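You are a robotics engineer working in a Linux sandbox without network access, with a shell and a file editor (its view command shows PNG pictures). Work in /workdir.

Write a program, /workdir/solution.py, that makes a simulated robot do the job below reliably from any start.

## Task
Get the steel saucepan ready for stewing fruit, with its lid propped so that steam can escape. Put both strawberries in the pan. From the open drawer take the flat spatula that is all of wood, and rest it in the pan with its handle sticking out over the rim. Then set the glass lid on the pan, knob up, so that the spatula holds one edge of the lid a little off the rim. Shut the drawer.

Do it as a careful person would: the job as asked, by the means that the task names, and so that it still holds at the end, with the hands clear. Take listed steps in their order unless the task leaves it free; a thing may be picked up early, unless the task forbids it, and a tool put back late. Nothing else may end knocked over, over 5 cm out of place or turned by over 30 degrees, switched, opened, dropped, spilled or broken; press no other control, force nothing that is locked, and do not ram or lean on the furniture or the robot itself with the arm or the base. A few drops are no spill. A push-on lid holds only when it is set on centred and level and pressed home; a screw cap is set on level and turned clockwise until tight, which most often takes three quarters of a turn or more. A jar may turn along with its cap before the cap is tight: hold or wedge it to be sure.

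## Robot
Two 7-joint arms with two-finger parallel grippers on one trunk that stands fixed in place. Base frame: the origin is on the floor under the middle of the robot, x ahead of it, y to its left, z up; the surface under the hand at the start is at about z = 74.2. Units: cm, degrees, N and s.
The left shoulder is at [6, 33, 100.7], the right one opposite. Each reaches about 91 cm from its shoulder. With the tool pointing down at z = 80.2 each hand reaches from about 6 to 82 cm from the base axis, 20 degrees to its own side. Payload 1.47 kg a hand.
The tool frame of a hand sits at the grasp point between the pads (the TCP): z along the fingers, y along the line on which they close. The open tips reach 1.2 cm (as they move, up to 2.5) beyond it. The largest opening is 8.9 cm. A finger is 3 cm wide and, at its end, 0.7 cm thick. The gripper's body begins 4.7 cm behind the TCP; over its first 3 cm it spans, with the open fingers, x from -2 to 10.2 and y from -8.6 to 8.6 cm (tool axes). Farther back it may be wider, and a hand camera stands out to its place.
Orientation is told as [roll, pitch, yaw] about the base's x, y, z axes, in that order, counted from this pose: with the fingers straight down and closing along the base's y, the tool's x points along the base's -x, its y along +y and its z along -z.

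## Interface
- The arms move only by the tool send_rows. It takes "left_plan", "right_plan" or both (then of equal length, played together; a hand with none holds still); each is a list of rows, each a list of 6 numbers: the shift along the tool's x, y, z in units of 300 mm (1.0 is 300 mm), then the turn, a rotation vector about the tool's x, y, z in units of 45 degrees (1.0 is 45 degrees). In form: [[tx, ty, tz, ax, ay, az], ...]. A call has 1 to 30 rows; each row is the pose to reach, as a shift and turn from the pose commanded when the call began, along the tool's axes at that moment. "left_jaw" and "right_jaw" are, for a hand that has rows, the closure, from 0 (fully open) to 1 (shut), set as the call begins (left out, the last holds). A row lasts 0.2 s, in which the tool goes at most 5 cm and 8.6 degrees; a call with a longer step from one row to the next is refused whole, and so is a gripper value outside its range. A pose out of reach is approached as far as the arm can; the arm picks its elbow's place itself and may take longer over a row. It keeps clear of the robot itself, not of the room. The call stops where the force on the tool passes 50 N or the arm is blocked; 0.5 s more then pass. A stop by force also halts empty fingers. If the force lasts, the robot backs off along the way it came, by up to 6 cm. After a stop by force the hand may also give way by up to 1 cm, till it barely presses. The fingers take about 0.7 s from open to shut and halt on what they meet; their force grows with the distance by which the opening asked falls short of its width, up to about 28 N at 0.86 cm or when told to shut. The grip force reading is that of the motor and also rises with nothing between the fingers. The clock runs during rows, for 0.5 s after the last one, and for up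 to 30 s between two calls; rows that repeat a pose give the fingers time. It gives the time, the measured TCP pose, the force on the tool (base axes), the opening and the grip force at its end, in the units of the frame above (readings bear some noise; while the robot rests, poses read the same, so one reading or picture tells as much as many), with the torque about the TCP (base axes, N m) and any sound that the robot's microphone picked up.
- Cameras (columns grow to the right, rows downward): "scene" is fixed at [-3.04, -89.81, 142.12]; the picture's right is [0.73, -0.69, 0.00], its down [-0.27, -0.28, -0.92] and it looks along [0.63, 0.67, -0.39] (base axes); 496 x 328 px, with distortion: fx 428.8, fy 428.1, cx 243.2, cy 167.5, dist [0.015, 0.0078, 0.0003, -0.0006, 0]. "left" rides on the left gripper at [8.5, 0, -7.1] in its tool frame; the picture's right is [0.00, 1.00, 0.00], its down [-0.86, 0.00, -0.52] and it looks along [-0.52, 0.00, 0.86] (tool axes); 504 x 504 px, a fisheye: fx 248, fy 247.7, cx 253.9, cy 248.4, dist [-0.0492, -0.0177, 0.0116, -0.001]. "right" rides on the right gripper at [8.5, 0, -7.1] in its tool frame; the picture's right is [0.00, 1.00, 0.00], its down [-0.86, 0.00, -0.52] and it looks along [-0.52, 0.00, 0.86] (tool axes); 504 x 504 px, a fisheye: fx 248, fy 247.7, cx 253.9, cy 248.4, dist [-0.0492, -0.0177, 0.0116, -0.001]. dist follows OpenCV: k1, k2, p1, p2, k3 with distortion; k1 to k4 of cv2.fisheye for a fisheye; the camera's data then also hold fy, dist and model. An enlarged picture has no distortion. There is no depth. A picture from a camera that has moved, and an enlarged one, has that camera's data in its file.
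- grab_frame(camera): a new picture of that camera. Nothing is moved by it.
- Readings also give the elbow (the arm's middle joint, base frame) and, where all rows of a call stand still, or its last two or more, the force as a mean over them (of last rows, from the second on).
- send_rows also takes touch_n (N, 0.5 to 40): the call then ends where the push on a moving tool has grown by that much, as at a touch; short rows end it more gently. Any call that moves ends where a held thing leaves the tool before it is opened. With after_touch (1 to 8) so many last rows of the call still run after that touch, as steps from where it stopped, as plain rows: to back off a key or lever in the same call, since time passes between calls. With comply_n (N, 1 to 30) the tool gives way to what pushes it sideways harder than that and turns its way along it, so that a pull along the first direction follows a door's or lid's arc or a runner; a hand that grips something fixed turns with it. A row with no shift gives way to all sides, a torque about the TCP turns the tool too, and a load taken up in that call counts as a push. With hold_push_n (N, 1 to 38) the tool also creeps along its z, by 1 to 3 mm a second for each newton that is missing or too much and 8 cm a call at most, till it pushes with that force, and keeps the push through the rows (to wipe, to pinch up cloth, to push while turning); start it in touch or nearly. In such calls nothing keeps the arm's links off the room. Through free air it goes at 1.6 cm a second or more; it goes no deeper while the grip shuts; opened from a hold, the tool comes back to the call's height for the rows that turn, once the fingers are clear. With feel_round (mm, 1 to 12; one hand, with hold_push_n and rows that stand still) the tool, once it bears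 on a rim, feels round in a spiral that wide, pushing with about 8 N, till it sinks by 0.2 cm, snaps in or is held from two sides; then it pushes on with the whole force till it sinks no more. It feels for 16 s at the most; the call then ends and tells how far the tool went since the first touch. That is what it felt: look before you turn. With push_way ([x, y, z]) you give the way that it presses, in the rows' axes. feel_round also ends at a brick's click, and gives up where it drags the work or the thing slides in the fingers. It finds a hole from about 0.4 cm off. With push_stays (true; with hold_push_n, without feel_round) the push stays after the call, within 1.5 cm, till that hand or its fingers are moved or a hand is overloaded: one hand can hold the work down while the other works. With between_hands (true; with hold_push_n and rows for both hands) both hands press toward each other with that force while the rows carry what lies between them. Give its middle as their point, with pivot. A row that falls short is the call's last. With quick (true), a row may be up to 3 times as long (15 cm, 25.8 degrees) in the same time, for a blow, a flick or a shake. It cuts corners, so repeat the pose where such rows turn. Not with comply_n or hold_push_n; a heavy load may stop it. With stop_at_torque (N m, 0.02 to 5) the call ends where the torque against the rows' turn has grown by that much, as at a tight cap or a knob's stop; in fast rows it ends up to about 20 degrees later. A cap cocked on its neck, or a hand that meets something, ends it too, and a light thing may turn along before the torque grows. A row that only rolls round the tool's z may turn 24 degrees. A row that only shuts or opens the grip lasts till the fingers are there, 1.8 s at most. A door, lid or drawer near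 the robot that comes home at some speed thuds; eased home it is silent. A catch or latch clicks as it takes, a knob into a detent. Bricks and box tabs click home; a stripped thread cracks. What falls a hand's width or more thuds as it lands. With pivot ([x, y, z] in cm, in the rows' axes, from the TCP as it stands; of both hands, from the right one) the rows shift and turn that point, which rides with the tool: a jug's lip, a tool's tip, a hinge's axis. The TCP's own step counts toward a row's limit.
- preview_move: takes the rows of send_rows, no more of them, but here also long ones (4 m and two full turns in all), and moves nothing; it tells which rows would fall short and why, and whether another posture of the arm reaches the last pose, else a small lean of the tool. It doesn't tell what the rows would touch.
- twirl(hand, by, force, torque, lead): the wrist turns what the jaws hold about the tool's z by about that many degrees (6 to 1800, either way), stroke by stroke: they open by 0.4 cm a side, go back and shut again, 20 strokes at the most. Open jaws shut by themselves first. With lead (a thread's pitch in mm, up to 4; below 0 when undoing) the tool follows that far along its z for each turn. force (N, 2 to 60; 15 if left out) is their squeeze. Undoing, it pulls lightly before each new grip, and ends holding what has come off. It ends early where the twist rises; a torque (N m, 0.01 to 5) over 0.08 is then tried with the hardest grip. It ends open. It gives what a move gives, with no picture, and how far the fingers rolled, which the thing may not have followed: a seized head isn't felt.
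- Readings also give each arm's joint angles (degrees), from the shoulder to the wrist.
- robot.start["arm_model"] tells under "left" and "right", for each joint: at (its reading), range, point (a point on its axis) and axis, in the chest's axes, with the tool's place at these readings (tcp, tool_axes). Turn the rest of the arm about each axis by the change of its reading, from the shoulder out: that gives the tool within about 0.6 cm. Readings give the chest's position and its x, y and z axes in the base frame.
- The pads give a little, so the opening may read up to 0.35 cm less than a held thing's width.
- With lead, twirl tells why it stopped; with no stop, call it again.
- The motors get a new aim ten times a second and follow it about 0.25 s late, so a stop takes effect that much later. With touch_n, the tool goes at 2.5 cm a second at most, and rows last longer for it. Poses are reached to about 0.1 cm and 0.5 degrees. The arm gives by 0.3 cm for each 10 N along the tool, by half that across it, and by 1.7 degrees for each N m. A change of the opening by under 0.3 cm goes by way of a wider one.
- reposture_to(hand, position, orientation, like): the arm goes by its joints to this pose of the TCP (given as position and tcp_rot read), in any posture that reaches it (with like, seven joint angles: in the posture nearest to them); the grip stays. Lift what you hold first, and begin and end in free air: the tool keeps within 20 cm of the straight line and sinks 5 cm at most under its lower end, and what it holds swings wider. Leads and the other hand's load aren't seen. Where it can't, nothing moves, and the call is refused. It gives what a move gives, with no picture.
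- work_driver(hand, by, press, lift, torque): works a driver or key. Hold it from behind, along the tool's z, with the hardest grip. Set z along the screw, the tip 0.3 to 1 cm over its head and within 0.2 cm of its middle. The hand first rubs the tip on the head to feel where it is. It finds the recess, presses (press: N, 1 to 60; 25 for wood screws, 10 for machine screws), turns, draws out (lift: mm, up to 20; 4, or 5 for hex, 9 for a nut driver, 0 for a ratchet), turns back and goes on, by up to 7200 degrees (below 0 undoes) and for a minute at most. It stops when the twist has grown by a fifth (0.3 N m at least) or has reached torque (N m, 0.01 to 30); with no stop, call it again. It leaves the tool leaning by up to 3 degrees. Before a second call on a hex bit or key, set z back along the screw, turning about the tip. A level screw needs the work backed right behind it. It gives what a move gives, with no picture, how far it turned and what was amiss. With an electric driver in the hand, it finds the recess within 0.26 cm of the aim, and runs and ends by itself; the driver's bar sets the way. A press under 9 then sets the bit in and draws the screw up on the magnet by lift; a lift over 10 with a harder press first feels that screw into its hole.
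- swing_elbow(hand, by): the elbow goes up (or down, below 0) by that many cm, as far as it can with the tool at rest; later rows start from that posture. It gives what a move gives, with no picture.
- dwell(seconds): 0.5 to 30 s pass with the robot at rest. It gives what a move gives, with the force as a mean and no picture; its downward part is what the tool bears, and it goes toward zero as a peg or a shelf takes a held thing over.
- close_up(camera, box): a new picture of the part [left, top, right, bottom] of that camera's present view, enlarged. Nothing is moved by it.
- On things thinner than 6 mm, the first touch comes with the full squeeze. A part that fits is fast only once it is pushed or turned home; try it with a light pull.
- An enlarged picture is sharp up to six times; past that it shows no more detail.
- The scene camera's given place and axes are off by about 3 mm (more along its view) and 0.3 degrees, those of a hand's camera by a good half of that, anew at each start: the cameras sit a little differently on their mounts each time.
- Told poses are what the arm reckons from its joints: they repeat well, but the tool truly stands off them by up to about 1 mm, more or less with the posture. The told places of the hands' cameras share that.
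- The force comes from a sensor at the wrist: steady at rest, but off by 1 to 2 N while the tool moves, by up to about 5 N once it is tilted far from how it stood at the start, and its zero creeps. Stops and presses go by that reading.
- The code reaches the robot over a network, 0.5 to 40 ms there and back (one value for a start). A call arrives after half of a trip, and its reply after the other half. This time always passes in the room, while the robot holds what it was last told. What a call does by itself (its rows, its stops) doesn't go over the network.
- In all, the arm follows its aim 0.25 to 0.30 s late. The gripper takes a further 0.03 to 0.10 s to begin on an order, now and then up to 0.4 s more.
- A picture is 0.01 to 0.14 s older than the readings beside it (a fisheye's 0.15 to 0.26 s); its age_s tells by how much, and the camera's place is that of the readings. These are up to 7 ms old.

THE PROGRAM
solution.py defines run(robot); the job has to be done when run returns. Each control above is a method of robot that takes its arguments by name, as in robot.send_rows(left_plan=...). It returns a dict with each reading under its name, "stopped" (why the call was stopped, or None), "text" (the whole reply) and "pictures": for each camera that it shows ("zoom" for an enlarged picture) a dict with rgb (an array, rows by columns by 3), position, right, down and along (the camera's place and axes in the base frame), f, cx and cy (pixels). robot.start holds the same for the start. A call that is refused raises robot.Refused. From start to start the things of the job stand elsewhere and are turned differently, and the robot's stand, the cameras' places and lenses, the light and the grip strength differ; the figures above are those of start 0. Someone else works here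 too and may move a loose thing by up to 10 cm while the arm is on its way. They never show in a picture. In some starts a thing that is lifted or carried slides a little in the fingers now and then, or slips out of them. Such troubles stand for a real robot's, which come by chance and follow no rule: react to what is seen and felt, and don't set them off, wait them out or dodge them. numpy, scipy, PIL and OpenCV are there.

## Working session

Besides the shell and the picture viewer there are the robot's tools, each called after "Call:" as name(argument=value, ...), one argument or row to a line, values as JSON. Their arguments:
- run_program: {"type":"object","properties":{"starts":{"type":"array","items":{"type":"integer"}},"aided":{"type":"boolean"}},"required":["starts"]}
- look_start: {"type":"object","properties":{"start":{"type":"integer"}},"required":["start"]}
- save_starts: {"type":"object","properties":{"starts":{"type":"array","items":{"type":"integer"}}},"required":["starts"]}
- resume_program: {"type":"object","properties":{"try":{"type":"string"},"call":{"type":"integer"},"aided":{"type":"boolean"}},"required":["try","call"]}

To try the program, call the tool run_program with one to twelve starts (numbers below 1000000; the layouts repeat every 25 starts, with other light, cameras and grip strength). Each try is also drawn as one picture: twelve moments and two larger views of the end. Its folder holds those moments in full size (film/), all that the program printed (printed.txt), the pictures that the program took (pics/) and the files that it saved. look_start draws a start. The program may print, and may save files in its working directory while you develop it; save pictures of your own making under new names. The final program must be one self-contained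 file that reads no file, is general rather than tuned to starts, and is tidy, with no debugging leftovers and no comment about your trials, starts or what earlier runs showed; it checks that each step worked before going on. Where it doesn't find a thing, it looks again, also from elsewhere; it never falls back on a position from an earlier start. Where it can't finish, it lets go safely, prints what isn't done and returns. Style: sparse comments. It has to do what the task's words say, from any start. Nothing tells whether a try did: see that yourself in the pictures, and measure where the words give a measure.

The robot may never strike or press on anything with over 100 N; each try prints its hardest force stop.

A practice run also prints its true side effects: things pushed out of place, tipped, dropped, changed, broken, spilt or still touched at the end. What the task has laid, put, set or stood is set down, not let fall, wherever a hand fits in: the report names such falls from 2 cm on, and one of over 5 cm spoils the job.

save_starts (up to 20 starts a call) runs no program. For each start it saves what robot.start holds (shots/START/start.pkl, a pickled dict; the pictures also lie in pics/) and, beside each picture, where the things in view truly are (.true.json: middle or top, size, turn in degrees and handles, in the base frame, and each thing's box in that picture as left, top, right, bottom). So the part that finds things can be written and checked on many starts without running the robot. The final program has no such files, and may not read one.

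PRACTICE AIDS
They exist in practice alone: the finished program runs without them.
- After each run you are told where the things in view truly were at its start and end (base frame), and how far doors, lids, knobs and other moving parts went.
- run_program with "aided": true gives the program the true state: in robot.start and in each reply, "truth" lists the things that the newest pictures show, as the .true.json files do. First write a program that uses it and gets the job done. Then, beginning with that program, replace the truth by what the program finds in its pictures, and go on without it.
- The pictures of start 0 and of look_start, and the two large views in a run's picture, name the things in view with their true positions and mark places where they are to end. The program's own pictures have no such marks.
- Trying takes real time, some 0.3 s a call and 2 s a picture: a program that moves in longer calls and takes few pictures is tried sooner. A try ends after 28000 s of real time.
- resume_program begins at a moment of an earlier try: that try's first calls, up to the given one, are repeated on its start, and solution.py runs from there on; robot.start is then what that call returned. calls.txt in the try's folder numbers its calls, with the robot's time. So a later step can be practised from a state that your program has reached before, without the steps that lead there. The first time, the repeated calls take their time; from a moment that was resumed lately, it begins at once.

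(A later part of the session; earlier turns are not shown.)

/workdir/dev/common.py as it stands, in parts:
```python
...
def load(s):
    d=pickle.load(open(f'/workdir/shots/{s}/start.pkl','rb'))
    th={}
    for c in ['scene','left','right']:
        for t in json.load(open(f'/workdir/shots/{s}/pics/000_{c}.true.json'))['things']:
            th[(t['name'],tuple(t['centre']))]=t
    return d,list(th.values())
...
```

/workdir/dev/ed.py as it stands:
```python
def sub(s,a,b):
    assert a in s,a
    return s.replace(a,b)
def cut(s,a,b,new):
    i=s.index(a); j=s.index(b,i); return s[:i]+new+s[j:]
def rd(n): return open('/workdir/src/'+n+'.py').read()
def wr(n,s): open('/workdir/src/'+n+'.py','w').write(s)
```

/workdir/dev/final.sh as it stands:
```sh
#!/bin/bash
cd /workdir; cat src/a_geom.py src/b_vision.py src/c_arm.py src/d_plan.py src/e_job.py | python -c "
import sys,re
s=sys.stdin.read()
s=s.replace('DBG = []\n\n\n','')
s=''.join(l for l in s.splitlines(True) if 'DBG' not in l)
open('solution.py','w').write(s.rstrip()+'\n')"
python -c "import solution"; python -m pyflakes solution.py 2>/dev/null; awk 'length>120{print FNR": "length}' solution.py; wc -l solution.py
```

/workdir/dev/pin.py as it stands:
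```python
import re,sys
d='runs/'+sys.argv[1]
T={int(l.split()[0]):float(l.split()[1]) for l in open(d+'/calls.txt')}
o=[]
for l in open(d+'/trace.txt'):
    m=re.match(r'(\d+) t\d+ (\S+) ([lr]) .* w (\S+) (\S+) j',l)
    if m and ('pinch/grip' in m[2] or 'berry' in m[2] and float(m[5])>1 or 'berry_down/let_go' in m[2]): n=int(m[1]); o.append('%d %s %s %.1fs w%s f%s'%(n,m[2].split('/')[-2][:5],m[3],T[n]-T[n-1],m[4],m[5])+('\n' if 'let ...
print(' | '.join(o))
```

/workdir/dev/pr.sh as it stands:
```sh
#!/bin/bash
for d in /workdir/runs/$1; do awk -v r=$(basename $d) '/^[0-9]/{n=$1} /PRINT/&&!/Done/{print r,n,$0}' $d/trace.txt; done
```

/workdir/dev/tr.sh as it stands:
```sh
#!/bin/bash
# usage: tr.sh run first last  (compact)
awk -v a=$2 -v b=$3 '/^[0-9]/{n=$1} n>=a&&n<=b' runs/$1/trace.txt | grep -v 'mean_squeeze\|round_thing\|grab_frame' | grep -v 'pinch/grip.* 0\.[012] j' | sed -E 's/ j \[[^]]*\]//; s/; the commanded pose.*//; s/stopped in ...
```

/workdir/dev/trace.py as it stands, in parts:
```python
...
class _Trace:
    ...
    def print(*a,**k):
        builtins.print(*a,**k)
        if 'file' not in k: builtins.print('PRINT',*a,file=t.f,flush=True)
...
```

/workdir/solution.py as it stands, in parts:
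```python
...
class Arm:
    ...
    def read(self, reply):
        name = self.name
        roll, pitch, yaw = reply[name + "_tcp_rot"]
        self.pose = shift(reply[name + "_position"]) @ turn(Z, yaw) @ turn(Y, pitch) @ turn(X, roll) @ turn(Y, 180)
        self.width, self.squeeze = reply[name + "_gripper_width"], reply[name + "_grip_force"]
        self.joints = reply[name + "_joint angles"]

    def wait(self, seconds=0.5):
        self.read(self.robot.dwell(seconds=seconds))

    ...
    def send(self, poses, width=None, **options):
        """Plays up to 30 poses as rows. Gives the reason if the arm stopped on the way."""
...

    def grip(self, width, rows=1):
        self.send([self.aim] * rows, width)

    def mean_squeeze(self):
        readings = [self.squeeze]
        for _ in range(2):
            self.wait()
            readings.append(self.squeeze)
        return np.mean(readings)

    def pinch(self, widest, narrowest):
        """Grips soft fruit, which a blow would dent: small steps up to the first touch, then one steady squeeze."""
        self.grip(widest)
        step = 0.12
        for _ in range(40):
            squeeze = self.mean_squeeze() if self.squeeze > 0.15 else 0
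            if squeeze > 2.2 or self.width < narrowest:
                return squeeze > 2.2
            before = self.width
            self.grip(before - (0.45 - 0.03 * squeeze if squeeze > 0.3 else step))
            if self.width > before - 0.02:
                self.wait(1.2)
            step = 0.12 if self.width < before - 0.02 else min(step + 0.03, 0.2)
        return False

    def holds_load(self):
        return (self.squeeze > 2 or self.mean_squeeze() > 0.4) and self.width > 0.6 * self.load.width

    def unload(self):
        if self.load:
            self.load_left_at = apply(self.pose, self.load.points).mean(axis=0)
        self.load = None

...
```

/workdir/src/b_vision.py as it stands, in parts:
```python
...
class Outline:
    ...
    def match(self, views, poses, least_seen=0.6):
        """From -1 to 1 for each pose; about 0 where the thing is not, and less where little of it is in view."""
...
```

Call:
run_program(
  starts=[45,47,49,50,51,52,53,54,55,57,62,64],
  aided=true,
)

```text
start 45: the program ran to its end; ended at 264 s after 194 calls; force stops 0; side effects: none; picture: runs/042_start45/film.png
truly, at the start (base frame, cm): strawberry middle [70.3, 23.8, 92.6], turned -21.0 degrees; saucepan middle [63.0, -12.8, 95.9], turned -90.0 degrees; strawberry middle [60.5, 41.0, 92.3], turned 110.0 degrees; wooden spatula middle [44.0, -22.0, 74.8], turned 0.0 degrees; centre top drawer middle [40.7, 4.3, 76.5], slid to 30.0 (shut 0.0, open 46.0); saucepan lid middle [59.0, -45.9, 93.9], turned -125.0 degrees
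truly, at the end (base frame, cm): strawberry middle [64.2, -6.9, 92.9], turned -54.0 degrees; saucepan middle [63.0, -12.8, 95.9], turned -90.0 degrees; strawberry middle [61.6, -3.6, 92.8], turned -21.0 degrees; wooden spatula middle [58.5, -6.9, 99.0], turned 29.0 degrees; centre top drawer middle [70.7, 4.3, 76.5], slid to -0.0 (shut 0.0, open 46.0); saucepan lid middle [63.0, -4.2, 103.4], turned -84.0 degrees
truly, parts that move: centre top drawer slides from 0 (shut) to 460 (open) mm: 300 at the start, -0 to 300 on the way, -0 at the end; kitchen scale tare button slides from 0 (shut) to 2 (open) mm: -0 at the start, -0 to -0 on the way, -0 at the end; blender speed dial turns from 0 (shut) to 120 (open) degrees: 0 at the start, 0 to 0 on the way, 0 at the end; portable cooktop heat dial turns from 210 (shut) to 0 (open) degrees: 210 at the start, 210 to 210 on the way, 210 at the end; middle drawer slides from 0 (shut) to 460 (open) mm: 0 at the start, 0 to 0 on the way, 0 at the end; wide top drawer slides from 0 (shut) to 460 (open) mm: 0 at the start, 0 to 0 on the way, 0 at the end
Done.

start 47: the program ran to its end; ended at 301 s after 225 calls; force stops 0; side effects: none; picture: runs/042_start47/film.png
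truly, at the start (base frame, cm): strawberry middle [51.8, 28.6, 92.6], turned 49.0 degrees; saucepan middle [57.0, -1.1, 95.9], turned -102.0 degrees; strawberry middle [74.5, 47.0, 92.3], turned -67.0 degrees; wooden spatula middle [44.0, -17.0, 74.8], turned 0.0 degrees; centre top drawer middle [40.7, 9.3, 76.5], slid to 30.0 (shut 0.0, open 46.0); saucepan lid middle [63.0, -42.7, 93.9], turned 117.0 degrees
truly, at the end (base frame, cm): strawberry middle [57.7, 7.7, 93.1], turned -24.0 degrees; saucepan middle [57.0, -1.1, 95.9], turned -102.0 degrees; strawberry middle [60.8, 6.3, 92.8], turned -57.0 degrees; wooden spatula middle [55.3, 3.2, 99.0], turned 50.0 degrees; centre top drawer middle [70.7, 9.3, 76.5], slid to -0.0 (shut 0.0, open 46.0); saucepan lid middle [58.9, 7.4, 103.3], turned 164.0 degrees
truly, parts that move: centre top drawer slides from 0 (shut) to 460 (open) mm: 300 at the start, -0 to 300 on the way, -0 at the end; kitchen scale tare button slides from 0 (shut) to 2 (open) mm: -0 at the start, -0 to -0 on the way, -0 at the end; portable cooktop heat dial turns from 210 (shut) to 0 (open) degrees: 210 at the start, 210 to 210 on the way, 210 at the end; blender speed dial turns from 0 (shut) to 120 (open) degrees: 0 at the start, 0 to 0 on the way, 0 at the end; dial turns from 0 (shut) to 355 (open) degrees: 0 at the start, 0 to 0 on the way, 0 at the end; toaster browning dial turns from 0 (shut) to 250 (open) degrees: 100 at the start, 100 to 100 on the way, 100 at the end; toaster cancel button slides from 0 (shut) to 2 (open) mm: -0 at the start, -0 to -0 on the way, -0 at the end; wide top drawer slides from 0 (shut) to 460 (open) mm: 0 at the start, 0 to 0 on the way, 0 at the end
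prop_lid: the right hand lost what it held
Done.

start 49: the program ran to its end; ended at 426 s after 298 calls; force stops 0; side effects: none; picture: runs/042_start49/film.png
truly, at the start (base frame, cm): strawberry middle [69.1, 30.5, 92.6], turned -20.0 degrees; saucepan middle [67.3, 3.3, 95.9], turned -148.0 degrees; strawberry middle [80.5, 36.2, 92.3], turned 74.0 degrees; wooden spatula middle [49.5, -15.1, 74.8], turned -5.0 degrees; centre top drawer middle [45.7, 14.3, 76.5], slid to 30.0 (shut 0.0, open 46.0); saucepan lid middle [66.3, -47.9, 93.9], turned -94.0 degrees
truly, at the end (base frame, cm): strawberry middle [74.0, 7.9, 92.6], turned -16.0 degrees; saucepan middle [67.3, 3.3, 95.9], turned -148.0 degrees; strawberry middle [76.6, 5.1, 92.8], turned -23.0 degrees; wooden spatula middle [71.7, 3.4, 99.0], turned 59.0 degrees; centre top drawer middle [75.7, 14.3, 76.5], slid to -0.0 (shut 0.0, open 46.0); saucepan lid middle [74.2, 7.8, 103.5], turned -50.0 degrees
truly, parts that move: centre top drawer slides from 0 (shut) to 460 (open) mm: 300 at the start, -0 to 300 on the way, -0 at the end; portable cooktop heat dial turns from 210 (shut) to 0 (open) degrees: 210 at the start, 210 to 210 on the way, 210 at the end; blender speed dial turns from 0 (shut) to 120 (open) degrees: 0 at the start, 0 to 0 on the way, 0 at the end; kitchen scale tare button slides from 0 (shut) to 2 (open) mm: -0 at the start, -0 to -0 on the way, -0 at the end; middle drawer slides from 0 (shut) to 460 (open) mm: 0 at the start, 0 to 0 on the way, 0 at the end; pepper mill head turns from 0 (shut) to 360 (open) degrees: 0 at the start, 0 to 0 on the way, 0 at the end; wide top drawer slides from 0 (shut) to 460 (open) mm: 0 at the start, 0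 to 0 on the way, 0 at the end; toaster cancel button slides from 0 (shut) to 2 (open) mm: -0 at the start, -0 to -0 on the way, -0 at the end
rest_spatula: the right hand lost what it held
rest_spatula: the right hand lost what it held
Done.

start 50: the program ran to its end; ended at 320 s after 241 calls; force stops 0; side effects: none; picture: runs/042_start50/film.png
truly, at the start (base frame, cm): strawberry middle [70.4, 26.3, 92.6], turned -108.0 degrees; saucepan middle [68.0, -6.7, 95.9], turned -88.0 degrees; strawberry middle [67.6, 32.4, 92.3], turned -5.0 degrees; wooden spatula middle [39.8, -20.7, 74.8], turned -3.0 degrees; centre top drawer middle [40.7, 4.3, 76.5], slid to 30.0 (shut 0.0, open 46.0); saucepan lid middle [62.9, -45.9, 93.9], turned 34.0 degrees
truly, at the end (base frame, cm): strawberry middle [72.2, -1.8, 93.2], turned 145.0 degrees; saucepan middle [68.1, -6.7, 95.9], turned -88.0 degrees; strawberry middle [67.1, 1.8, 92.8], turned -22.0 degrees; wooden spatula middle [63.3, -0.7, 99.0], turned 29.0 degrees; centre top drawer middle [70.7, 4.3, 76.5], slid to -0.0 (shut 0.0, open 46.0); saucepan lid middle [68.0, 2.0, 103.3], turned 76.0 degrees
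truly, parts that move: centre top drawer slides from 0 (shut) to 460 (open) mm: 300 at the start, -0 to 300 on the way, -0 at the end; kitchen scale tare button slides from 0 (shut) to 2 (open) mm: -0 at the start, -0 to -0 on the way, -0 at the end; blender speed dial turns from 0 (shut) to 120 (open) degrees: 0 at the start, 0 to 0 on the way, 0 at the end; portable cooktop heat dial turns from 210 (shut) to 0 (open) degrees: 210 at the start, 210 to 210 on the way, 210 at the end; wide top drawer slides from 0 (shut) to 460 (open) mm: 0 at the start, 0 to 0 on the way, 0 at the end; toaster browning dial turns from 0 (shut) to 250 (open) degrees: 100 at the start, 100 to 100 on the way, 100 at the end; toaster cancel button slides from 0 (shut) to 2 (open) mm: -0 at the start, -0 to -0 on the way, -0 at the end; toaster lever slides from 0 (shut) to 76 (open) mm: -0 at the start, -0 to -0 on the way, -0 at the end
rest_spatula: the right hand lost what it held
Done.

start 51: the program ran to its end; ended at 255 s after 190 calls; force stops 0; side effects: none; picture: runs/042_start51/film.png
truly, at the start (base frame, cm): strawberry middle [57.8, 30.7, 92.6], turned -46.0 degrees; saucepan middle [64.3, 3.2, 95.9], turned -15.0 degrees; strawberry middle [52.0, 62.9, 92.3], turned -1.0 degrees; wooden spatula middle [44.0, -22.0, 74.8], turned 0.0 degrees; centre top drawer middle [40.7, 4.3, 76.5], slid to 30.0 (shut 0.0, open 46.0); saucepan lid middle [62.8, -37.5, 93.9], turned 5.0 degrees
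truly, at the end (base frame, cm): strawberry middle [54.8, 5.4, 93.1], turned -28.0 degrees; saucepan middle [64.3, 3.2, 95.9], turned -15.0 degrees; strawberry middle [58.7, 3.0, 92.8], turned -39.0 degrees; wooden spatula middle [52.3, 2.0, 99.0], turned 40.0 degrees; centre top drawer middle [70.7, 4.3, 76.5], slid to -0.0 (shut 0.0, open 46.0); saucepan lid middle [56.4, 5.1, 103.5], turned 46.0 degrees
truly, parts that move: centre top drawer slides from 0 (shut) to 460 (open) mm: 300 at the start, -0 to 300 on the way, -0 at the end; kitchen scale tare button slides from 0 (shut) to 2 (open) mm: -0 at the start, -0 to -0 on the way, -0 at the end; blender speed dial turns from 0 (shut) to 120 (open) degrees: 0 at the start, 0 to 0 on the way, 0 at the end; portable cooktop heat dial turns from 210 (shut) to 0 (open) degrees: 210 at the start, 210 to 210 on the way, 210 at the end; left top drawer slides from 0 (shut) to 460 (open) mm: 0 at the start, 0 to 0 on the way, 0 at the end
Done.

start 52: the program ran to its end; ended at 245 s after 178 calls; force stops 0; side effects: none; picture: runs/042_start52/film.png
truly, at the start (base frame, cm): strawberry middle [52.5, 40.0, 92.6], turned -65.0 degrees; saucepan middle [61.4, 5.1, 95.9], turned -64.0 degrees; strawberry middle [70.5, 62.2, 92.3], turned -69.0 degrees; wooden spatula middle [44.0, -17.0, 74.8], turned 0.0 degrees; centre top drawer middle [40.7, 9.3, 76.5], slid to 30.0 (shut 0.0, open 46.0); saucepan lid middle [67.7, -34.0, 93.9], turned -1.0 degrees
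truly, at the end (base frame, cm): saucepan middle [61.4, 5.1, 95.9], turned -64.0 degrees; strawberry middle [59.9, 11.8, 92.8], turned -169.0 degrees; wooden spatula middle [54.2, 8.9, 99.0], turned 49.0 degrees; centre top drawer middle [70.7, 9.3, 76.5], slid to -0.0 (shut 0.0, open 46.0); saucepan lid middle [57.7, 12.8, 103.4], turned 41.0 degrees
truly, parts that move: centre top drawer slides from 0 (shut) to 460 (open) mm: 300 at the start, -0 to 300 on the way, -0 at the end; kitchen scale tare button slides from 0 (shut) to 2 (open) mm: -0 at the start, -0 to -0 on the way, -0 at the end; portable cooktop heat dial turns from 210 (shut) to 0 (open) degrees: 210 at the start, 210 to 210 on the way, 210 at the end; middle drawer slides from 0 (shut) to 460 (open) mm: 0 at the start, 0 to 0 on the way, 0 at the end; blender speed dial turns from 0 (shut) to 120 (open) degrees: 0 at the start, 0 to 0 on the way, 0 at the end; left top drawer slides from 0 (shut) to 460 (open) mm: 0 at the start, 0 to 0 on the way, 0 at the end; dial turns from 0 (shut) to 355 (open) degrees: 0 at the start, 0 to 0 on the way, 0 at the end; toaster lever slides from 0 (shut) to 76 (open) mm: -0 at the start, -0 to -0 on the way, -0 at the end
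Done.

start 53: the program ran to its end; ended at 256 s after 186 calls; force stops 0; side effects: none; picture: runs/042_start53/film.png
truly, at the start (base frame, cm): strawberry middle [69.8, 35.5, 92.6], turned -127.0 degrees; saucepan middle [68.1, 9.3, 95.9], turned -8.0 degrees; strawberry middle [75.7, 46.2, 92.3], turned -112.0 degrees; wooden spatula middle [49.0, -12.0, 74.8], turned 0.0 degrees; centre top drawer middle [45.7, 14.3, 76.5], slid to 30.0 (shut 0.0, open 46.0); saucepan lid middle [62.3, -43.4, 93.9], turned -17.0 degrees
truly, at the end (base frame, cm): saucepan middle [68.1, 9.3, 95.9], turned -8.0 degrees; strawberry middle [62.5, 8.4, 93.1], turned 145.0 degrees; wooden spatula middle [56.8, 6.2, 99.1], turned 50.0 degrees; centre top drawer middle [75.7, 14.3, 76.5], slid to -0.0 (shut 0.0, open 46.0); saucepan lid middle [60.1, 10.8, 103.3], turned 32.0 degrees
truly, parts that move: centre top drawer slides from 0 (shut) to 460 (open) mm: 300 at the start, -0 to 300 on the way, -0 at the end; blender speed dial turns from 0 (shut) to 120 (open) degrees: 0 at the start, 0 to 0 on the way, 0 at the end; kitchen scale tare button slides from 0 (shut) to 2 (open) mm: -0 at the start, -0 to -0 on the way, -0 at the end; portable cooktop heat dial turns from 210 (shut) to 0 (open) degrees: 210 at the start, 210 to 210 on the way, 210 at the end; dial turns from 0 (shut) to 355 (open) degrees: 0 at the start, 0 to 0 on the way, 0 at the end; toaster browning dial turns from 0 (shut) to 250 (open) degrees: 100 at the start, 100 to 100 on the way, 100 at the end; wide top drawer slides from 0 (shut) to 460 (open) mm: 0 at the start, 0 to 0 on the way, 0 at the end; toaster cancel button slides from 0 (shut) to 2 (open) mm: -0 at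 the start, -0 to -0 on the way, -0 at the end
Done.

start 54: the program ran to its end; ended at 311 s after 220 calls; force stops 0; side effects: none; picture: runs/042_start54/film.png
truly, at the start (base frame, cm): strawberry middle [75.0, 27.3, 92.6], turned 21.0 degrees; saucepan middle [68.0, -3.1, 95.9], turned -90.0 degrees; strawberry middle [59.5, 59.7, 92.3], turned -3.0 degrees; wooden spatula middle [53.3, -34.5, 74.8], turned 3.0 degrees; centre top drawer middle [45.7, -5.7, 76.5], slid to 30.0 (shut 0.0, open 46.0); saucepan lid middle [65.7, -43.4, 93.9], turned 60.0 degrees
truly, at the end (base frame, cm): strawberry middle [69.2, 3.4, 92.9], turned -51.0 degrees; saucepan middle [68.0, -3.1, 95.9], turned -90.0 degrees; strawberry middle [66.3, 6.5, 92.8], turned -26.0 degrees; wooden spatula middle [63.4, 2.9, 99.0], turned 29.0 degrees; centre top drawer middle [75.7, -5.7, 76.5], slid to -0.0 (shut 0.0, open 46.0); saucepan lid middle [68.0, 5.1, 103.5], turned 102.0 degrees
truly, parts that move: centre top drawer slides from 0 (shut) to 460 (open) mm: 300 at the start, -0 to 300 on the way, -0 at the end; kitchen scale tare button slides from 0 (shut) to 2 (open) mm: -0 at the start, -0 to -0 on the way, -0 at the end; left top drawer slides from 0 (shut) to 460 (open) mm: 0 at the start, 0 to 0 on the way, 0 at the end; portable cooktop heat dial turns from 210 (shut) to 0 (open) degrees: 210 at the start, 210 to 210 on the way, 210 at the end; blender speed dial turns from 0 (shut) to 120 (open) degrees: 0 at the start, 0 to 0 on the way, 0 at the end; dial turns from 0 (shut) to 355 (open) degrees: 0 at the start, 0 to 0 on the way, 0 at the end; middle drawer slides from 0 (shut) to 460 (open) mm: 0 at the start, 0 to 0 on the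 way, 0 at the end; wide top drawer slides from 0 (shut) to 460 (open) mm: 0 at the start, 0 to 0 on the way, 0 at the end
Done.

start 55: the program ran to its end; ended at 304 s after 215 calls; force stops 0; side effects: none; picture: runs/042_start55/film.png
truly, at the start (base frame, cm): strawberry middle [71.9, 45.9, 92.6], turned -41.0 degrees; saucepan middle [66.0, 9.0, 95.9], turned -174.0 degrees; strawberry middle [67.5, 22.5, 92.3], turned -179.0 degrees; wooden spatula middle [51.3, -22.9, 74.8], turned 9.0 degrees; centre top drawer middle [45.7, 4.3, 76.5], slid to 30.0 (shut 0.0, open 46.0); saucepan lid middle [63.5, -44.0, 93.9], turned -129.0 degrees
truly, at the end (base frame, cm): strawberry middle [77.3, 6.7, 92.6], turned -58.0 degrees; saucepan middle [66.0, 9.0, 95.9], turned -174.0 degrees; strawberry middle [75.6, 9.6, 92.8], turned 166.0 degrees; wooden spatula middle [70.3, 6.5, 99.0], turned 38.0 degrees; centre top drawer middle [75.7, 4.3, 76.5], slid to -0.0 (shut 0.0, open 46.0); saucepan lid middle [74.7, 9.9, 103.4], turned -85.0 degrees
truly, parts that move: centre top drawer slides from 0 (shut) to 460 (open) mm: 300 at the start, -0 to 301.7 on the way, -0 at the end; portable cooktop heat dial turns from 210 (shut) to 0 (open) degrees: 210 at the start, 210 to 210 on the way, 210 at the end; kitchen scale tare button slides from 0 (shut) to 2 (open) mm: -0 at the start, -0 to -0 on the way, -0 at the end; blender speed dial turns from 0 (shut) to 120 (open) degrees: 0 at the start, 0 to 0 on the way, 0 at the end; left top drawer slides from 0 (shut) to 460 (open) mm: 0 at the start, 0 to 0 on the way, 0 at the end; dial turns from 0 (shut) to 355 (open) degrees: 0 at the start, 0 to 0 on the way, 0 at the end;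 toaster cancel button slides from 0 (shut) to 2 (open) mm: -0 at the start, -0 to -0 on the way, -0 at the end; toaster browning dial turns from 0 (shut) to 250 (open) degrees: 100 at the start, 100 to 100 on the way, 100 at the end
Done.

start 57: the program ran to its end; ended at 263 s after 190 calls; force stops 0; side effects: none; picture: runs/042_start57/film.png
truly, at the start (base frame, cm): strawberry middle [75.9, 60.2, 92.6], turned -7.0 degrees; saucepan middle [60.2, 16.9, 95.9], turned 104.0 degrees; strawberry middle [72.3, 54.4, 92.3], turned -19.0 degrees; wooden spatula middle [44.0, -17.0, 74.8], turned 0.0 degrees; centre top drawer middle [40.7, 9.3, 76.5], slid to 30.0 (shut 0.0, open 46.0); saucepan lid middle [61.5, -32.4, 93.9], turned -27.0 degrees
truly, at the end (base frame, cm): strawberry middle [63.7, 7.6, 93.1], turned -32.0 degrees; saucepan middle [60.2, 16.9, 95.9], turned 104.0 degrees; wooden spatula middle [58.6, 5.2, 99.0], turned 40.0 degrees; centre top drawer middle [70.7, 9.3, 76.5], slid to -0.0 (shut 0.0, open 46.0); saucepan lid middle [62.4, 9.2, 103.3], turned 10.0 degrees
truly, parts that move: centre top drawer slides from 0 (shut) to 460 (open) mm: 300 at the start, -0 to 300 on the way, -0 at the end; kitchen scale tare button slides from 0 (shut) to 2 (open) mm: -0 at the start, -0 to -0 on the way, -0 at the end; blender speed dial turns from 0 (shut) to 120 (open) degrees: 0 at the start, 0 to 0 on the way, 0 at the end; dial turns from 0 (shut) to 355 (open) degrees: 0 at the start, 0 to 0 on the way, 0 at the end; portable cooktop heat dial turns from 210 (shut) to 0 (open) degrees: 210 at the start, 210 to 210 on the way, 210 at the end; toaster cancel button slides from 0 (shut) to 2 (open) mm: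 -0 at the start, -0 to -0 on the way, -0 at the end; toaster browning dial turns from 0 (shut) to 250 (open) degrees: 100 at the start, 100 to 100 on the way, 100 at the end
Done.

start 62: the program ran to its end; ended at 314 s after 216 calls; force stops 0; side effects: none; picture: runs/042_start62/film.png
truly, at the start (base frame, cm): strawberry middle [75.0, 36.9, 92.6], turned 27.0 degrees; saucepan middle [71.4, 9.1, 95.9], turned -92.0 degrees; strawberry middle [76.7, 30.4, 92.3], turned 10.0 degrees; wooden spatula middle [68.6, -14.4, 74.8], turned 0.0 degrees; centre top drawer middle [55.7, 14.3, 76.5], slid to 30.0 (shut 0.0, open 46.0); saucepan lid middle [71.9, -28.1, 93.9], turned -92.0 degrees
truly, at the end (base frame, cm): saucepan middle [71.4, 9.1, 95.9], turned -92.0 degrees; strawberry middle [71.1, 18.0, 92.8], turned -38.0 degrees; wooden spatula middle [67.6, 14.3, 99.0], turned 40.0 degrees; centre top drawer middle [85.7, 14.3, 76.5], slid to -0.0 (shut 0.0, open 46.0); saucepan lid middle [71.8, 17.5, 103.4], turned -59.0 degrees
truly, parts that move: centre top drawer slides from 0 (shut) to 460 (open) mm: 300 at the start, -0 to 300 on the way, -0 at the end; kitchen scale tare button slides from 0 (shut) to 2 (open) mm: -0 at the start, -0 to -0 on the way, -0 at the end; blender speed dial turns from 0 (shut) to 120 (open) degrees: 0 at the start, 0 to 0 on the way, 0 at the end; portable cooktop heat dial turns from 210 (shut) to 0 (open) degrees: 210 at the start, 210 to 210 on the way, 210 at the end; wide top drawer slides from 0 (shut) to 460 (open) mm: 0 at the start, 0 to 0 on the way, 0 at the end; toaster browning dial turns from 0 (shut) to 250 (open) degrees: 100 at the start, 100 to 100 on the way, 100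 at the end; toaster cancel button slides from 0 (shut) to 2 (open) mm: -0 at the start, -0 to -0 on the way, -0 at the end
Done.

start 64: the program ran to its end; ended at 274 s after 202 calls; force stops 0; side effects: none; picture: runs/042_start64/film.png
truly, at the start (base frame, cm): strawberry middle [78.3, 39.8, 92.6], turned -47.0 degrees; saucepan middle [72.5, -13.9, 95.9], turned -32.0 degrees; strawberry middle [76.3, 48.1, 92.3], turned -18.0 degrees; wooden spatula middle [50.6, -26.2, 74.8], turned -178.0 degrees; centre top drawer middle [50.7, -0.7, 76.5], slid to 30.0 (shut 0.0, open 46.0); saucepan lid middle [69.2, -52.7, 93.9], turned 3.0 degrees
truly, at the end (base frame, cm): strawberry middle [66.4, -14.6, 93.1], turned -92.0 degrees; saucepan middle [72.5, -13.9, 95.9], turned -32.0 degrees; strawberry middle [66.8, -10.5, 92.8], turned -69.0 degrees; wooden spatula middle [70.4, -8.0, 99.0], turned -160.0 degrees; centre top drawer middle [80.7, -0.7, 76.5], slid to -0.0 (shut 0.0, open 46.0); saucepan lid middle [65.1, -9.7, 103.3], turned 42.0 degrees
truly, parts that move: centre top drawer slides from 0 (shut) to 460 (open) mm: 300 at the start, -0 to 300 on the way, -0 at the end; kitchen scale tare button slides from 0 (shut) to 2 (open) mm: -0 at the start, -0 to -0 on the way, -0 at the end; left top drawer slides from 0 (shut) to 460 (open) mm: 0 at the start, 0 to 0 on the way, 0 at the end; blender speed dial turns from 0 (shut) to 120 (open) degrees: 0 at the start, 0 to 0 on the way, 0 at the end; dial turns from 0 (shut) to 355 (open) degrees: 0 at the start, 0 to 0 on the way, 0 at the end; portable cooktop heat dial turns from 210 (shut) to 0 (open) degrees: 210 at the start, 210 to 210 on the way, 210 at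 the end; toaster cancel button slides from 0 (shut) to 2 (open) mm: -0 at the start, -0 to -0 on the way, -0 at the end; toaster browning dial turns from 0 (shut) to 250 (open) degrees: 100 at the start, 100 to 100 on the way, 100 at the end
Done.
```

```bash
cd /workdir; for s in 52 53 57 62; do echo $s; for k in 3.4 3.3 3.2 3.5; do grep "TRUE strawberry$k" runs/042_start$s/trace.txt | tail -1; done; grep "TRUE saucepan lid" runs/042_start$s/trace.txt | tail -1; done; for d in $(ls runs | grep '^042'); do echo -n "$d: "; python dev/pin.py $d | tr '|' '\n' | grep pinch | grep -v 'f0\.[012] ' | awk '{printf "%s %s %s; ", $4,$5,$6}'; echo; done; grep -c "left the tool" runs/042*/trace.txt
```

```text
52
        TRUE strawberry3.4 [55.4, 13.6, 92.6] -20.0 36
        TRUE strawberry3.2 [59.9, 11.7, 92.8] -169.0 21
        TRUE saucepan lid18.0 [57.7, 12.7, 103.4] 41.0 6
53
        TRUE strawberry3.4 [59.6, 10.6, 92.6] 150.0 36
        TRUE strawberry3.2 [62.5, 8.4, 93.1] 145.0 42
        TRUE saucepan lid18.0 [60.1, 10.8, 103.3] 32.0 5
57
        TRUE strawberry3.4 [63.7, 7.6, 93.1] -32.0 0
        TRUE strawberry3.2 [60.7, 9.8, 92.8] -36.0 21
        TRUE saucepan lid18.0 [62.4, 9.2, 103.3] 10.0 6
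62
        TRUE strawberry3.4 [67.7, 17.9, 92.6] 7.0 39
        TRUE strawberry3.2 [71.1, 18.0, 92.8] -38.0 21
        TRUE saucepan lid18.0 [71.8, 17.4, 103.4] -59.0 6
042_start45: 1.3s w3.28 f0.6; 1.0s w3.13 f5.2; 1.3s w3.28 f0.7; 1.0s w3.15 f5.4; 
042_start47: 1.4s w3.33 f0.7; 1.0s w3.17 f7.4; 1.4s w3.33 f1.1; 1.0s w3.17 f7.9; 
042_start49: 1.3s w3.33 f0.6; 1.5s w3.15 f7.0; 1.6s w3.12 f6.4; 
042_start50: 1.3s w3.31 f0.6; 1.2s w3.29 f0.8; 0.7s w3.15 f5.6; 0.9s w3.2 f5.3; 
042_start51: 1.3s w3.33 f0.5; 1.4s w3.15 f7.3; 1.3s w3.33 f0.5; 1.5s w3.25 f0.4; 1.5s w3.08 f7.3; 
042_start52: 0.9s w3.15 f7.4; 1.3s w3.27 f0.9; 1.0s w3.12 f7.6; 
042_start53: 2.2s w3.33 f0.9; 1.5s w3.17 f6.4; 1.3s w3.23 f1.0; 1.5s w3.14 f7.3; 
042_start54: 1.2s w3.36 f0.3; 1.2s w3.31 f1.1; 0.9s w3.17 f5.8; 1.4s w3.31 f1.1; 1.4s w3.19 f4.4; 
042_start55: 0.8s w3.33 f0.5; 0.7s w3.2 f3.3; 1.5s w3.23 f1.3; 1.5s w3.07 f7.1; 
042_start57: 1.3s w3.27 f0.6; 1.0s w3.15 f6.7; 1.3s w3.27 f0.3; 1.3s w3.23 f1.5; 1.0s w3.12 f5.0; 
042_start62: 1.3s w3.26 f0.3; 1.2s w3.13 f2.1; 1.0s w2.99 f6.6; 1.3s w3.33 f0.6; 1.0s w3.13 f7.0; 
042_start64: 1.2s w3.35 f0.3; 0.7s w3.31 f0.4; 0.7s w3.16 f6.7; 0.8s w3.28 f0.6; 0.9s w3.12 f5.5; 
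runs/042_start45/trace.txt:0
runs/042_start47/trace.txt:0
runs/042_start49/trace.txt:2
runs/042_start50/trace.txt:1
runs/042_start51/trace.txt:2
runs/042_start52/trace.txt:0
runs/042_start53/trace.txt:1
runs/042_start54/trace.txt:1
runs/042_start55/trace.txt:0
runs/042_start57/trace.txt:1
runs/042_start62/trace.txt:1
runs/042_start64/trace.txt:0
```

View /workdir/runs/042_start49/film.png

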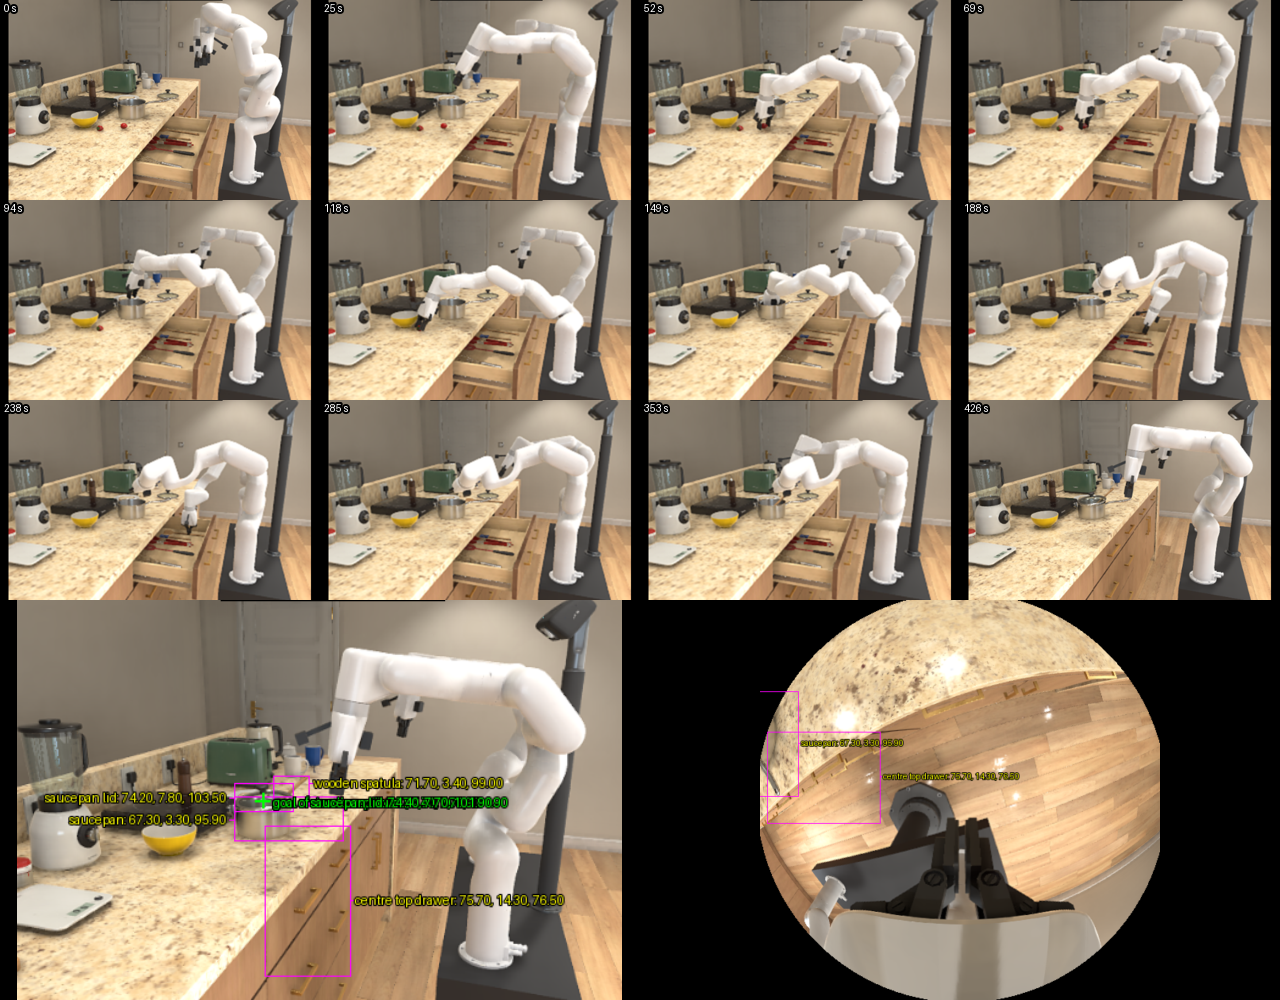

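```bash
cd /workdir; grep "left the tool" runs/042*/trace.txt | sed -E 's/ j \[[^]]*\]//; s/; the commanded.*//' | cut -c1-230; dev/pr.sh '042*'; for s in 51 62; do n=$(grep "left the tool" runs/042_start$s/trace.txt | grep pinch | head -1 | cut -d' ' -f1); [ -n "$n" ] && awk -v a=$((n-5)) -v b=$((n+8)) '/^[0-9]/{n=$1} n>=a&&n<=b' runs/042_start$s/trace.txt | sed -E 's/ j \[[^]]*\]//; s/put_berries_in.move_berry.take_berry.//; s/\[[^]]*\]//g'| cut -c1-130; done
```

```text
runs/042_start49/trace.txt:139 t203 rest_spatula/lay_spatula_down/travel/move r [38.3, -22.45, 100.45] [0.0, 13.3, -179.4] F [0.2, -0.7, -0.6] w 0.0 22.6 stopped in row 9 (right hand): the held thing left the tool
runs/042_start49/trace.txt:212 t300 rest_spatula/travel/move r [61.26, -15.42, 108.19] [1.2, 44.2, -136.8] F [-1.4, 1.5, -1.7] w 0.0 22.6 stopped in row 13 (right hand): the held thing left the tool
runs/042_start50/trace.txt:133 t168 rest_spatula/take_spatula/lift_spatula/move r [33.43, -20.03, 86.78] [-0.6, -11.9, 177.4] F [1.7, 0.6, 1.3] w 0.0 21.7 stopped in row 9 (right hand): the held thing left the tool
runs/042_start51/trace.txt:97 t121 put_berries_in/move_berry/take_berry/pinch/grip l [52.72, 62.76, 93.75] [0.4, 10.3, 175.1] F [-0.3, 0.4, -0.3] w 3.25 0.4 stopped in row 1 (left hand): the held thing left the tool
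runs/042_start51/trace.txt:185 t243 shut_drawer/feel r [41.5, -3.01, 84.49] [0.1, 54.8, -179.9] F [-0.2, -0.8, -1.4] w 0.4 0.0 stopped in row 1 (right hand): the held thing left the tool
runs/042_start53/trace.txt:181 t247 shut_drawer/feel r [49.82, -2.91, 84.51] [0.2, 55.0, -179.8] F [-0.1, 0.1, 0.4] w 0.38 0.1 stopped in row 7 (right hand): the held thing left the tool
runs/042_start54/trace.txt:91 t121 put_berries_in/move_berry/take_berry/pinch/grip l [75.18, 27.56, 93.92] [0.2, 9.9, -161.9] F [-0.1, -0.3, -0.2] w 3.31 1.1 stopped in row 1 (left hand): the held thing left the tool
runs/042_start57/trace.txt:185 t254 shut_drawer/feel r [44.75, -3.1, 84.49] [0.1, 55.4, -179.9] F [-0.3, 0.7, 1.2] w 0.42 0.1 stopped in row 6 (right hand): the held thing left the tool
runs/042_start62/trace.txt:46 t63 put_berries_in/move_berry/take_berry/pinch/grip l [74.88, 36.96, 94.14] [0.0, 20.1, -169.3] F [-0.4, -0.1, -0.4] w 3.16 0.0 stopped in row 1 (left hand): the held thing left the tool
042_start47 162 PRINT prop_lid: the right hand lost what it held
042_start49 140 PRINT rest_spatula: the right hand lost what it held
042_start49 213 PRINT rest_spatula: the right hand lost what it held
042_start50 134 PRINT rest_spatula: the right hand lost what it held
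92 t114 pinch/mean_squeeze/wait l   F  w 3.33 0.1
93 t115 pinch/grip l   F  w 3.33 0.0
94 t117 pinch/wait l   F  w 3.33 0.1
95 t118 pinch/grip l   F  w 3.33 0.1
96 t119 pinch/wait l   F  w 3.33 0.0
97 t121 pinch/grip l   F  w 3.25 0.4 stopped in row 1 (left hand): the held thing left the tool; the commanded pose is now the mea
98 t122 pinch/grip/wait l   F  w 3.25 0.6
99 t123 pinch/mean_squeeze/wait l   F  w 3.25 0.5
100 t124 pinch/mean_squeeze/wait l   F  w 3.25 1.2
101 t125 pinch/grip l   F  w 3.08 7.3
102 t126 pinch/mean_squeeze/wait l   F  w 3.08 7.6
103 t127 pinch/mean_squeeze/wait l   F  w 3.08 7.1
104 t128 back_off/move l   F  w 3.08 7.5
        TRUE strawberry3.2  -2.0 21
41 t57 pinch/grip l   F  w 3.47 0.1
42 t58 pinch/grip l   F  w 3.37 0.0
43 t60 pinch/grip l   F  w 3.26 0.3
        TRUE strawberry3.4  27.0 0
44 t61 pinch/mean_squeeze/wait l   F  w 3.26 0.4
45 t62 pinch/mean_squeeze/wait l   F  w 3.26 0.0
46 t63 pinch/grip l   F  w 3.16 0.0 stopped in row 1 (left hand): the held thing left the tool; the commanded pose is now the meas
47 t64 pinch/grip/wait l   F  w 3.16 0.2
48 t65 pinch/mean_squeeze/wait l   F  w 3.16 0.2
49 t66 pinch/mean_squeeze/wait l   F  w 3.16 0.2
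50 t68 pinch/grip l   F  w 3.13 2.1
51 t69 pinch/mean_squeeze/wait l   F  w 3.13 1.7
52 t70 pinch/mean_squeeze/wait l   F  w 3.13 1.3
53 t71 pinch/grip l   F  w 2.99 6.6
54 t72 pinch/mean_squeeze/wait l   F  w 2.99 6.2
```

```bash
cd /workdir; cat > /tmp/p.py <<'EOF'
import re,glob,numpy as np
free=[]
for d in sorted(glob.glob('runs/042*')):
    o=[]
    for l in open(d+'/trace.txt'):
        m=re.match(r'(\d+) t\d+ (\S+) ([lr]) .* w (\S+) (\S+) j',l)
        if not m: continue
        if 'pinch' in m[2]:
            if float(m[4])>3.5: free.append(float(m[5]))
            if m[2].endswith('pinch/grip'): o.append(' %s:%s%s'%(m[4],m[5].replace('0.','.'),'STOP' if 'left the' in l else ''))
            else: o.append(','+m[5].replace('0.','.'))
        elif o: print(d[-2:],''.join(o)); o=[]
print(np.unique(free,return_counts=True))
EOF
python /tmp/p.py
```

```text
45  4.33:.1 4.24:.2,.1,.0 4.12:.0 4.03:.0 3.93:.1 3.84:.1 3.72:.0 3.63:.1 3.57:.0 3.57:.0,.0 3.57:.1,.0 3.36:.2,.1,.1 3.28:.6,.6,.8 3.13:5.2,5.6,5.2
45  4.37:.0 4.37:.0,.1 4.37:.1,.0 4.16:.2,.0,.1 4.03:.0 3.93:.1 3.84:.1 3.67:.0 3.53:.0 3.44:.0 3.36:.1 3.28:.7,.7,.2 3.15:5.4,5.7,5.5
47  4.29:.0 4.19:.0 4.06:.1 3.9:.0 3.81:.0 3.71:.1 3.55:.0 3.49:.0 3.36:.0 3.33:.7,.7,1.0 3.17:7.4,7.8,7.5
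47  4.35:.1 4.22:.0 4.13:.0 4.03:.0 3.97:.2,.1,.1 3.84:.1 3.78:.0 3.78:.1,.0 3.78:.2,.1 3.65:.1 3.55:.0 3.46:.1 3.36:.1 3.33:1.1,1.1,.9 3.17:7.9,8.1,7.1
49  4.29:.0 4.29:.0,.0 4.29:.1,.1 4.08:.0 3.96:.0 3.87:.1 3.75:.0 3.69:.0 3.6:.0 3.48:.0 3.39:.1 3.33:.6,.4,.4 3.15:7.0,6.2,6.1
49  4.29:.0 4.29:.1,.1 4.29:.0,.1 4.08:.0 3.96:.0 3.87:.1 3.81:.1 3.69:.0 3.6:.1 3.45:.0 3.36:.1 3.27:.2,.7,.2 3.12:6.4,6.8,6.5
50  4.28:.0 4.16:.1 4.0:.0 3.91:.2,.2,.0 3.84:.0 3.73:.1 3.63:.1 3.56:.1 3.4:.1 3.31:.6,.0,.0 3.29:.8,1.1,.9 3.15:5.6,5.5,5.3
50  4.37:.0 4.23:.0 4.16:.1 4.0:.1 3.91:.0 3.75:.1 3.68:.2,.1,.1 3.56:.1 3.45:.2,.0,.1 3.36:.1 3.31:.2,.3,.6 3.2:5.3,5.7,5.4
51  4.33:.0 4.25:.1 4.12:.0 4.0:.0 3.88:.0 3.8:.1 3.65:.1 3.55:.0 3.4:.0 3.33:.5,1.0,.7 3.15:7.3,6.9,7.1
51  4.28:.0 4.15:.0 4.0:.0 3.92:.0 3.75:.0 3.67:.1 3.55:.0 3.48:.0 3.4:.1 3.33:.5,.0,.1 3.33:.0,.1 3.33:.1,.0 3.25:.4STOP,.6,.5,1.2 3.08:7.3,7.6,7.1
52  4.29:.0 4.14:.0 4.03:.0 3.91:.0 3.84:.0 3.72:.1 3.61:.1 3.53:.0 3.38:.1 3.31:.2,.7,.6 3.15:7.4,6.8,6.5
52  4.37:.0 4.29:.0 4.29:.1,.0 4.29:.0,.0 4.1:.0 3.91:.1 3.8:.1 3.69:.0 3.53:.1 3.46:.1 3.34:.0 3.27:.9,1.0,.7 3.12:7.6,7.1,7.4
53  4.32:.0 4.22:.0 4.13:.2,.1,.0 4.03:.1 3.97:.1 3.84:.2,.0,.0 3.71:.1 3.55:.1 3.46:.0 3.36:.0 3.33:.9,.3,.7 3.17:6.4,6.7,6.2
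53  4.35:.1 4.22:.1 4.16:.0 4.03:.0 3.87:.0 3.81:.0 3.71:.1 3.58:.0 3.39:.0 3.33:.1 3.23:1.0,.3,.8 3.14:7.3,7.5,7.8
54  4.32:.0 4.2:.0 4.12:.0 4.0:.0 3.89:.1 3.79:.0 3.67:.1 3.6:.0 3.48:.1 3.4:.1 3.36:.3,.4,.1 3.31:1.1,.8,.8 3.17:5.8,6.1,6.1
54  4.37:.0 4.24:.1 4.15:.0 4.08:.1 3.96:.1 3.84:.0 3.72:.2,.1,.1 3.55:.0 3.44:.1 3.36:.2,.0,.1 3.31:1.1STOP,.8,.5,.6 3.19:4.4,5.0,5.2
55  4.32:.0 4.19:.0 4.08:.0 3.97:.2,.0,.0 3.81:.0 3.68:.1 3.55:.0 3.47:.1 3.39:.1 3.33:.0 3.33:.1,.2,.2,.5 3.33:.5,.0 3.2:3.3,3.8,3.2
55  4.32:.1 4.19:.2,.0,.1 4.13:.0 4.0:.1 3.84:.1 3.76:.0 3.68:.0 3.52:.1 3.36:.1 3.28:.2,.4,.1 3.23:1.3,1.5,1.5 3.07:7.1,6.7,7.0
57  4.33:.0 4.22:.1 4.1:.0 3.99:.0 3.91:.1 3.8:.2,.1,.0 3.69:.1 3.61:.1 3.5:.1 3.34:.0 3.27:.6,1.5,.9 3.15:6.7,5.1,6.3
57  4.29:.0 4.14:.0 4.07:.1 3.91:.1 3.8:.1 3.65:.0 3.57:.0 3.57:.0,.1 3.57:.1,.0 3.34:.1 3.27:.3,.3,.0 3.23:1.5,1.0,1.1 3.12:5.0,5.1,5.2
62  4.28:.1 4.11:.1 3.94:.1 3.88:.0 3.77:.1 3.67:.0 3.57:.0 3.47:.1 3.37:.0 3.26:.3,.4,.0 3.16:.0STOP,.2,.2,.2 3.13:2.1,1.7,1.3 2.99:6.6,6.2,6.5
62  4.28:.0 4.22:.1 4.11:.1 4.01:.0 3.84:.0 3.71:.1 3.57:.1 3.47:.0 3.37:.0 3.33:.6,.2,1.1 3.13:7.0,6.9,6.9
64  4.29:.0 4.21:.0 4.1:.1 4.02:.1 3.94:.1 3.94:.0,.1 3.94:.0,.1 3.78:.1 3.71:.0 3.55:.1 3.39:.1 3.35:.3,.2,.3 3.31:.4,.4,.2 3.16:6.7,6.3,6.1
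64  4.29:.2,.1,.1 4.17:.1 4.1:.1 4.02:.0 4.02:.1,.2,.1,.1 4.02:.1,.0 3.86:.1 3.71:.1 3.59:.1 3.47:.2,.1,.1 3.39:.1 3.28:.1 3.28:.6,.2,.3,.7 3.12:5.5,5.6,5.6
(array([0. , 0.1, 0.2]), array([124, 106,  15]))
```

```bash
cd /workdir; cat > /tmp/e.py <<'EOF'
exec(open('/workdir/dev/ed.py').read())
s=rd('c_arm')
s=cut(s,'    def grip(self, width, rows=1):','    def unload','''    def grip(self, width, rows=1):
        return self.send([self.aim] * rows, width)

    def felt_squeeze(self):
        """Root mean square of a few readings: a light touch shows mostly in their scatter."""
        readings = [self.squeeze]
        for _ in range(2):
            self.wait()
            readings.append(self.squeeze)
        return np.sqrt(np.mean(np.square(readings)))

    def pinch(self, widest, narrowest):
        """Grips soft fruit, which a blow would dent: small steps up to the first touch, then one steady squeeze."""
        asked, step = widest, 0.12
        for _ in range(40):
            before = self.width
            touch_lost = self.grip(asked)
            squeeze = self.felt_squeeze()
            if squeeze > 2.2 or self.width < narrowest:
                return squeeze > 2.2
            step = 0.12 if self.width < before - 0.02 else min(step + 0.03, 0.21)
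            asked = self.width - (0.45 - 0.03 * squeeze if squeeze > 0.21 or touch_lost else step)
        return False

    def holds_load(self):
        return (self.squeeze > 2 or self.felt_squeeze() > 0.45) and self.width > 0.6 * self.load.width

''')
wr('c_arm',s)
EOF
python /tmp/e.py; grep -n mean_squeeze src/*; sed -i 's/mean_squeeze/felt_squeeze/' dev/tr.sh; dev/final.sh; for n in $(awk 'length>120{print FNR}' solution.py); do sed -n ${n}p solution.py; done; awk '/^[0-9]/{n=$1} n>=176&&n<=190' runs/042_start53/trace.txt | sed -E 's/ j \[[^]]*\]//' | cut -c1-220
```

```text
421: 122
455: 122
462: 124
610: 121
999: 122
1038: 121
1672 solution.py
    walls = Outline(*[step_across(vec(x, middle + side * 0.6, DRAWER_WALL_TOP), -0.3 * side * Y, (LIGHTER - REDDER) / 0.2)
    a, b = (np.nan_to_num(Outline.agreement((view.sample(rim[0]) - view.sample(rim[1])) / 0.3)) for view in (before, now))
    bar = Outline(*[(middle + side * 1.8 * Y, middle + side * 0.4 * Y, (WARMER + 0.3 * LIGHTER) / 0.2) for side in (-1, 1)])
    pose, score = outline.refine(views, lambda *change: resting_spatula(pan, *(guess[:, None] + change)), (2, 0.8, 3, 1))
    skew = np.interp(abs(wrap(2 * (azimuth - axis))) / 2, (0, 15, 28, 38, 70, 80, 90), (0, 1.5, 7, 60, 60, 25, POOR_GRIP))
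    depth, y, lean, swing = grid(np.arange(5, 24, 2), np.arange(-30, 31, 2), np.arange(0, 56, 5), np.arange(-60, 61, 20))
177 t228 shut_drawer/travel/move r [19.47, -3.7, 92.49] [0.1, 11.8, -147.5] F [-0.1, -0.2, 0.8] w 0.51 0.0
178 t232 shut_drawer/feel r [19.86, -3.38, 85.45] [0.0, 11.9, -147.5] F [-0.2, -0.1, 0.5] w 0.51 0.1
179 t238 shut_drawer/feel r [33.19, -3.34, 85.06] [0.3, 34.5, -168.7] F [-2.6, 0.4, 0.3] w 0.51 0.1
        TRUE centre top drawer [56.9, 14.3, 76.5] None None
180 t245 shut_drawer/feel r [46.67, -3.14, 84.48] [0.1, 55.0, -179.9] F [-3.2, -1.4, 0.7] w 0.0 22.2
        TRUE centre top drawer [70.5, 14.3, 76.5] None None
181 t247 shut_drawer/feel r [49.82, -2.91, 84.51] [0.2, 55.0, -179.8] F [-0.1, 0.1, 0.4] w 0.38 0.1 stopped in row 7 (right hand): the held thing left the tool; the commanded pose is now the measured one
        TRUE centre top drawer [74.8, 14.3, 76.5] None None
182 t249 shut_drawer/feel r [49.79, -3.03, 84.52] [0.2, 55.0, -179.8] F [-0.4, 0.5, 0.5] w 0.38 0.1 heard: click
        TRUE centre top drawer [75.7, 14.3, 76.5] None None
183 t252 shut_drawer/feel r [51.82, -3.05, 84.45] [0.2, 55.0, -179.8] F [-0.5, 0.1, 0.5] w 0.35 0.2 stopped in row 12 (right hand): the force on the tool changed by as much as was asked; the commanded pose now lies on th
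184 t253 shut_drawer/back_off/move r [45.3, -3.1, 89.07] [0.1, 55.0, -179.9] F [-0.6, 0.1, 0.4] w 0.38 0.1
186 t256 park/travel/move r [40.02, -46.06, 117.85] [-0.3, 10.2, 160.3] F [0.0, 0.6, 0.7] w 0.38 0.0
PRINT Done.
cpu 11.726085705
```

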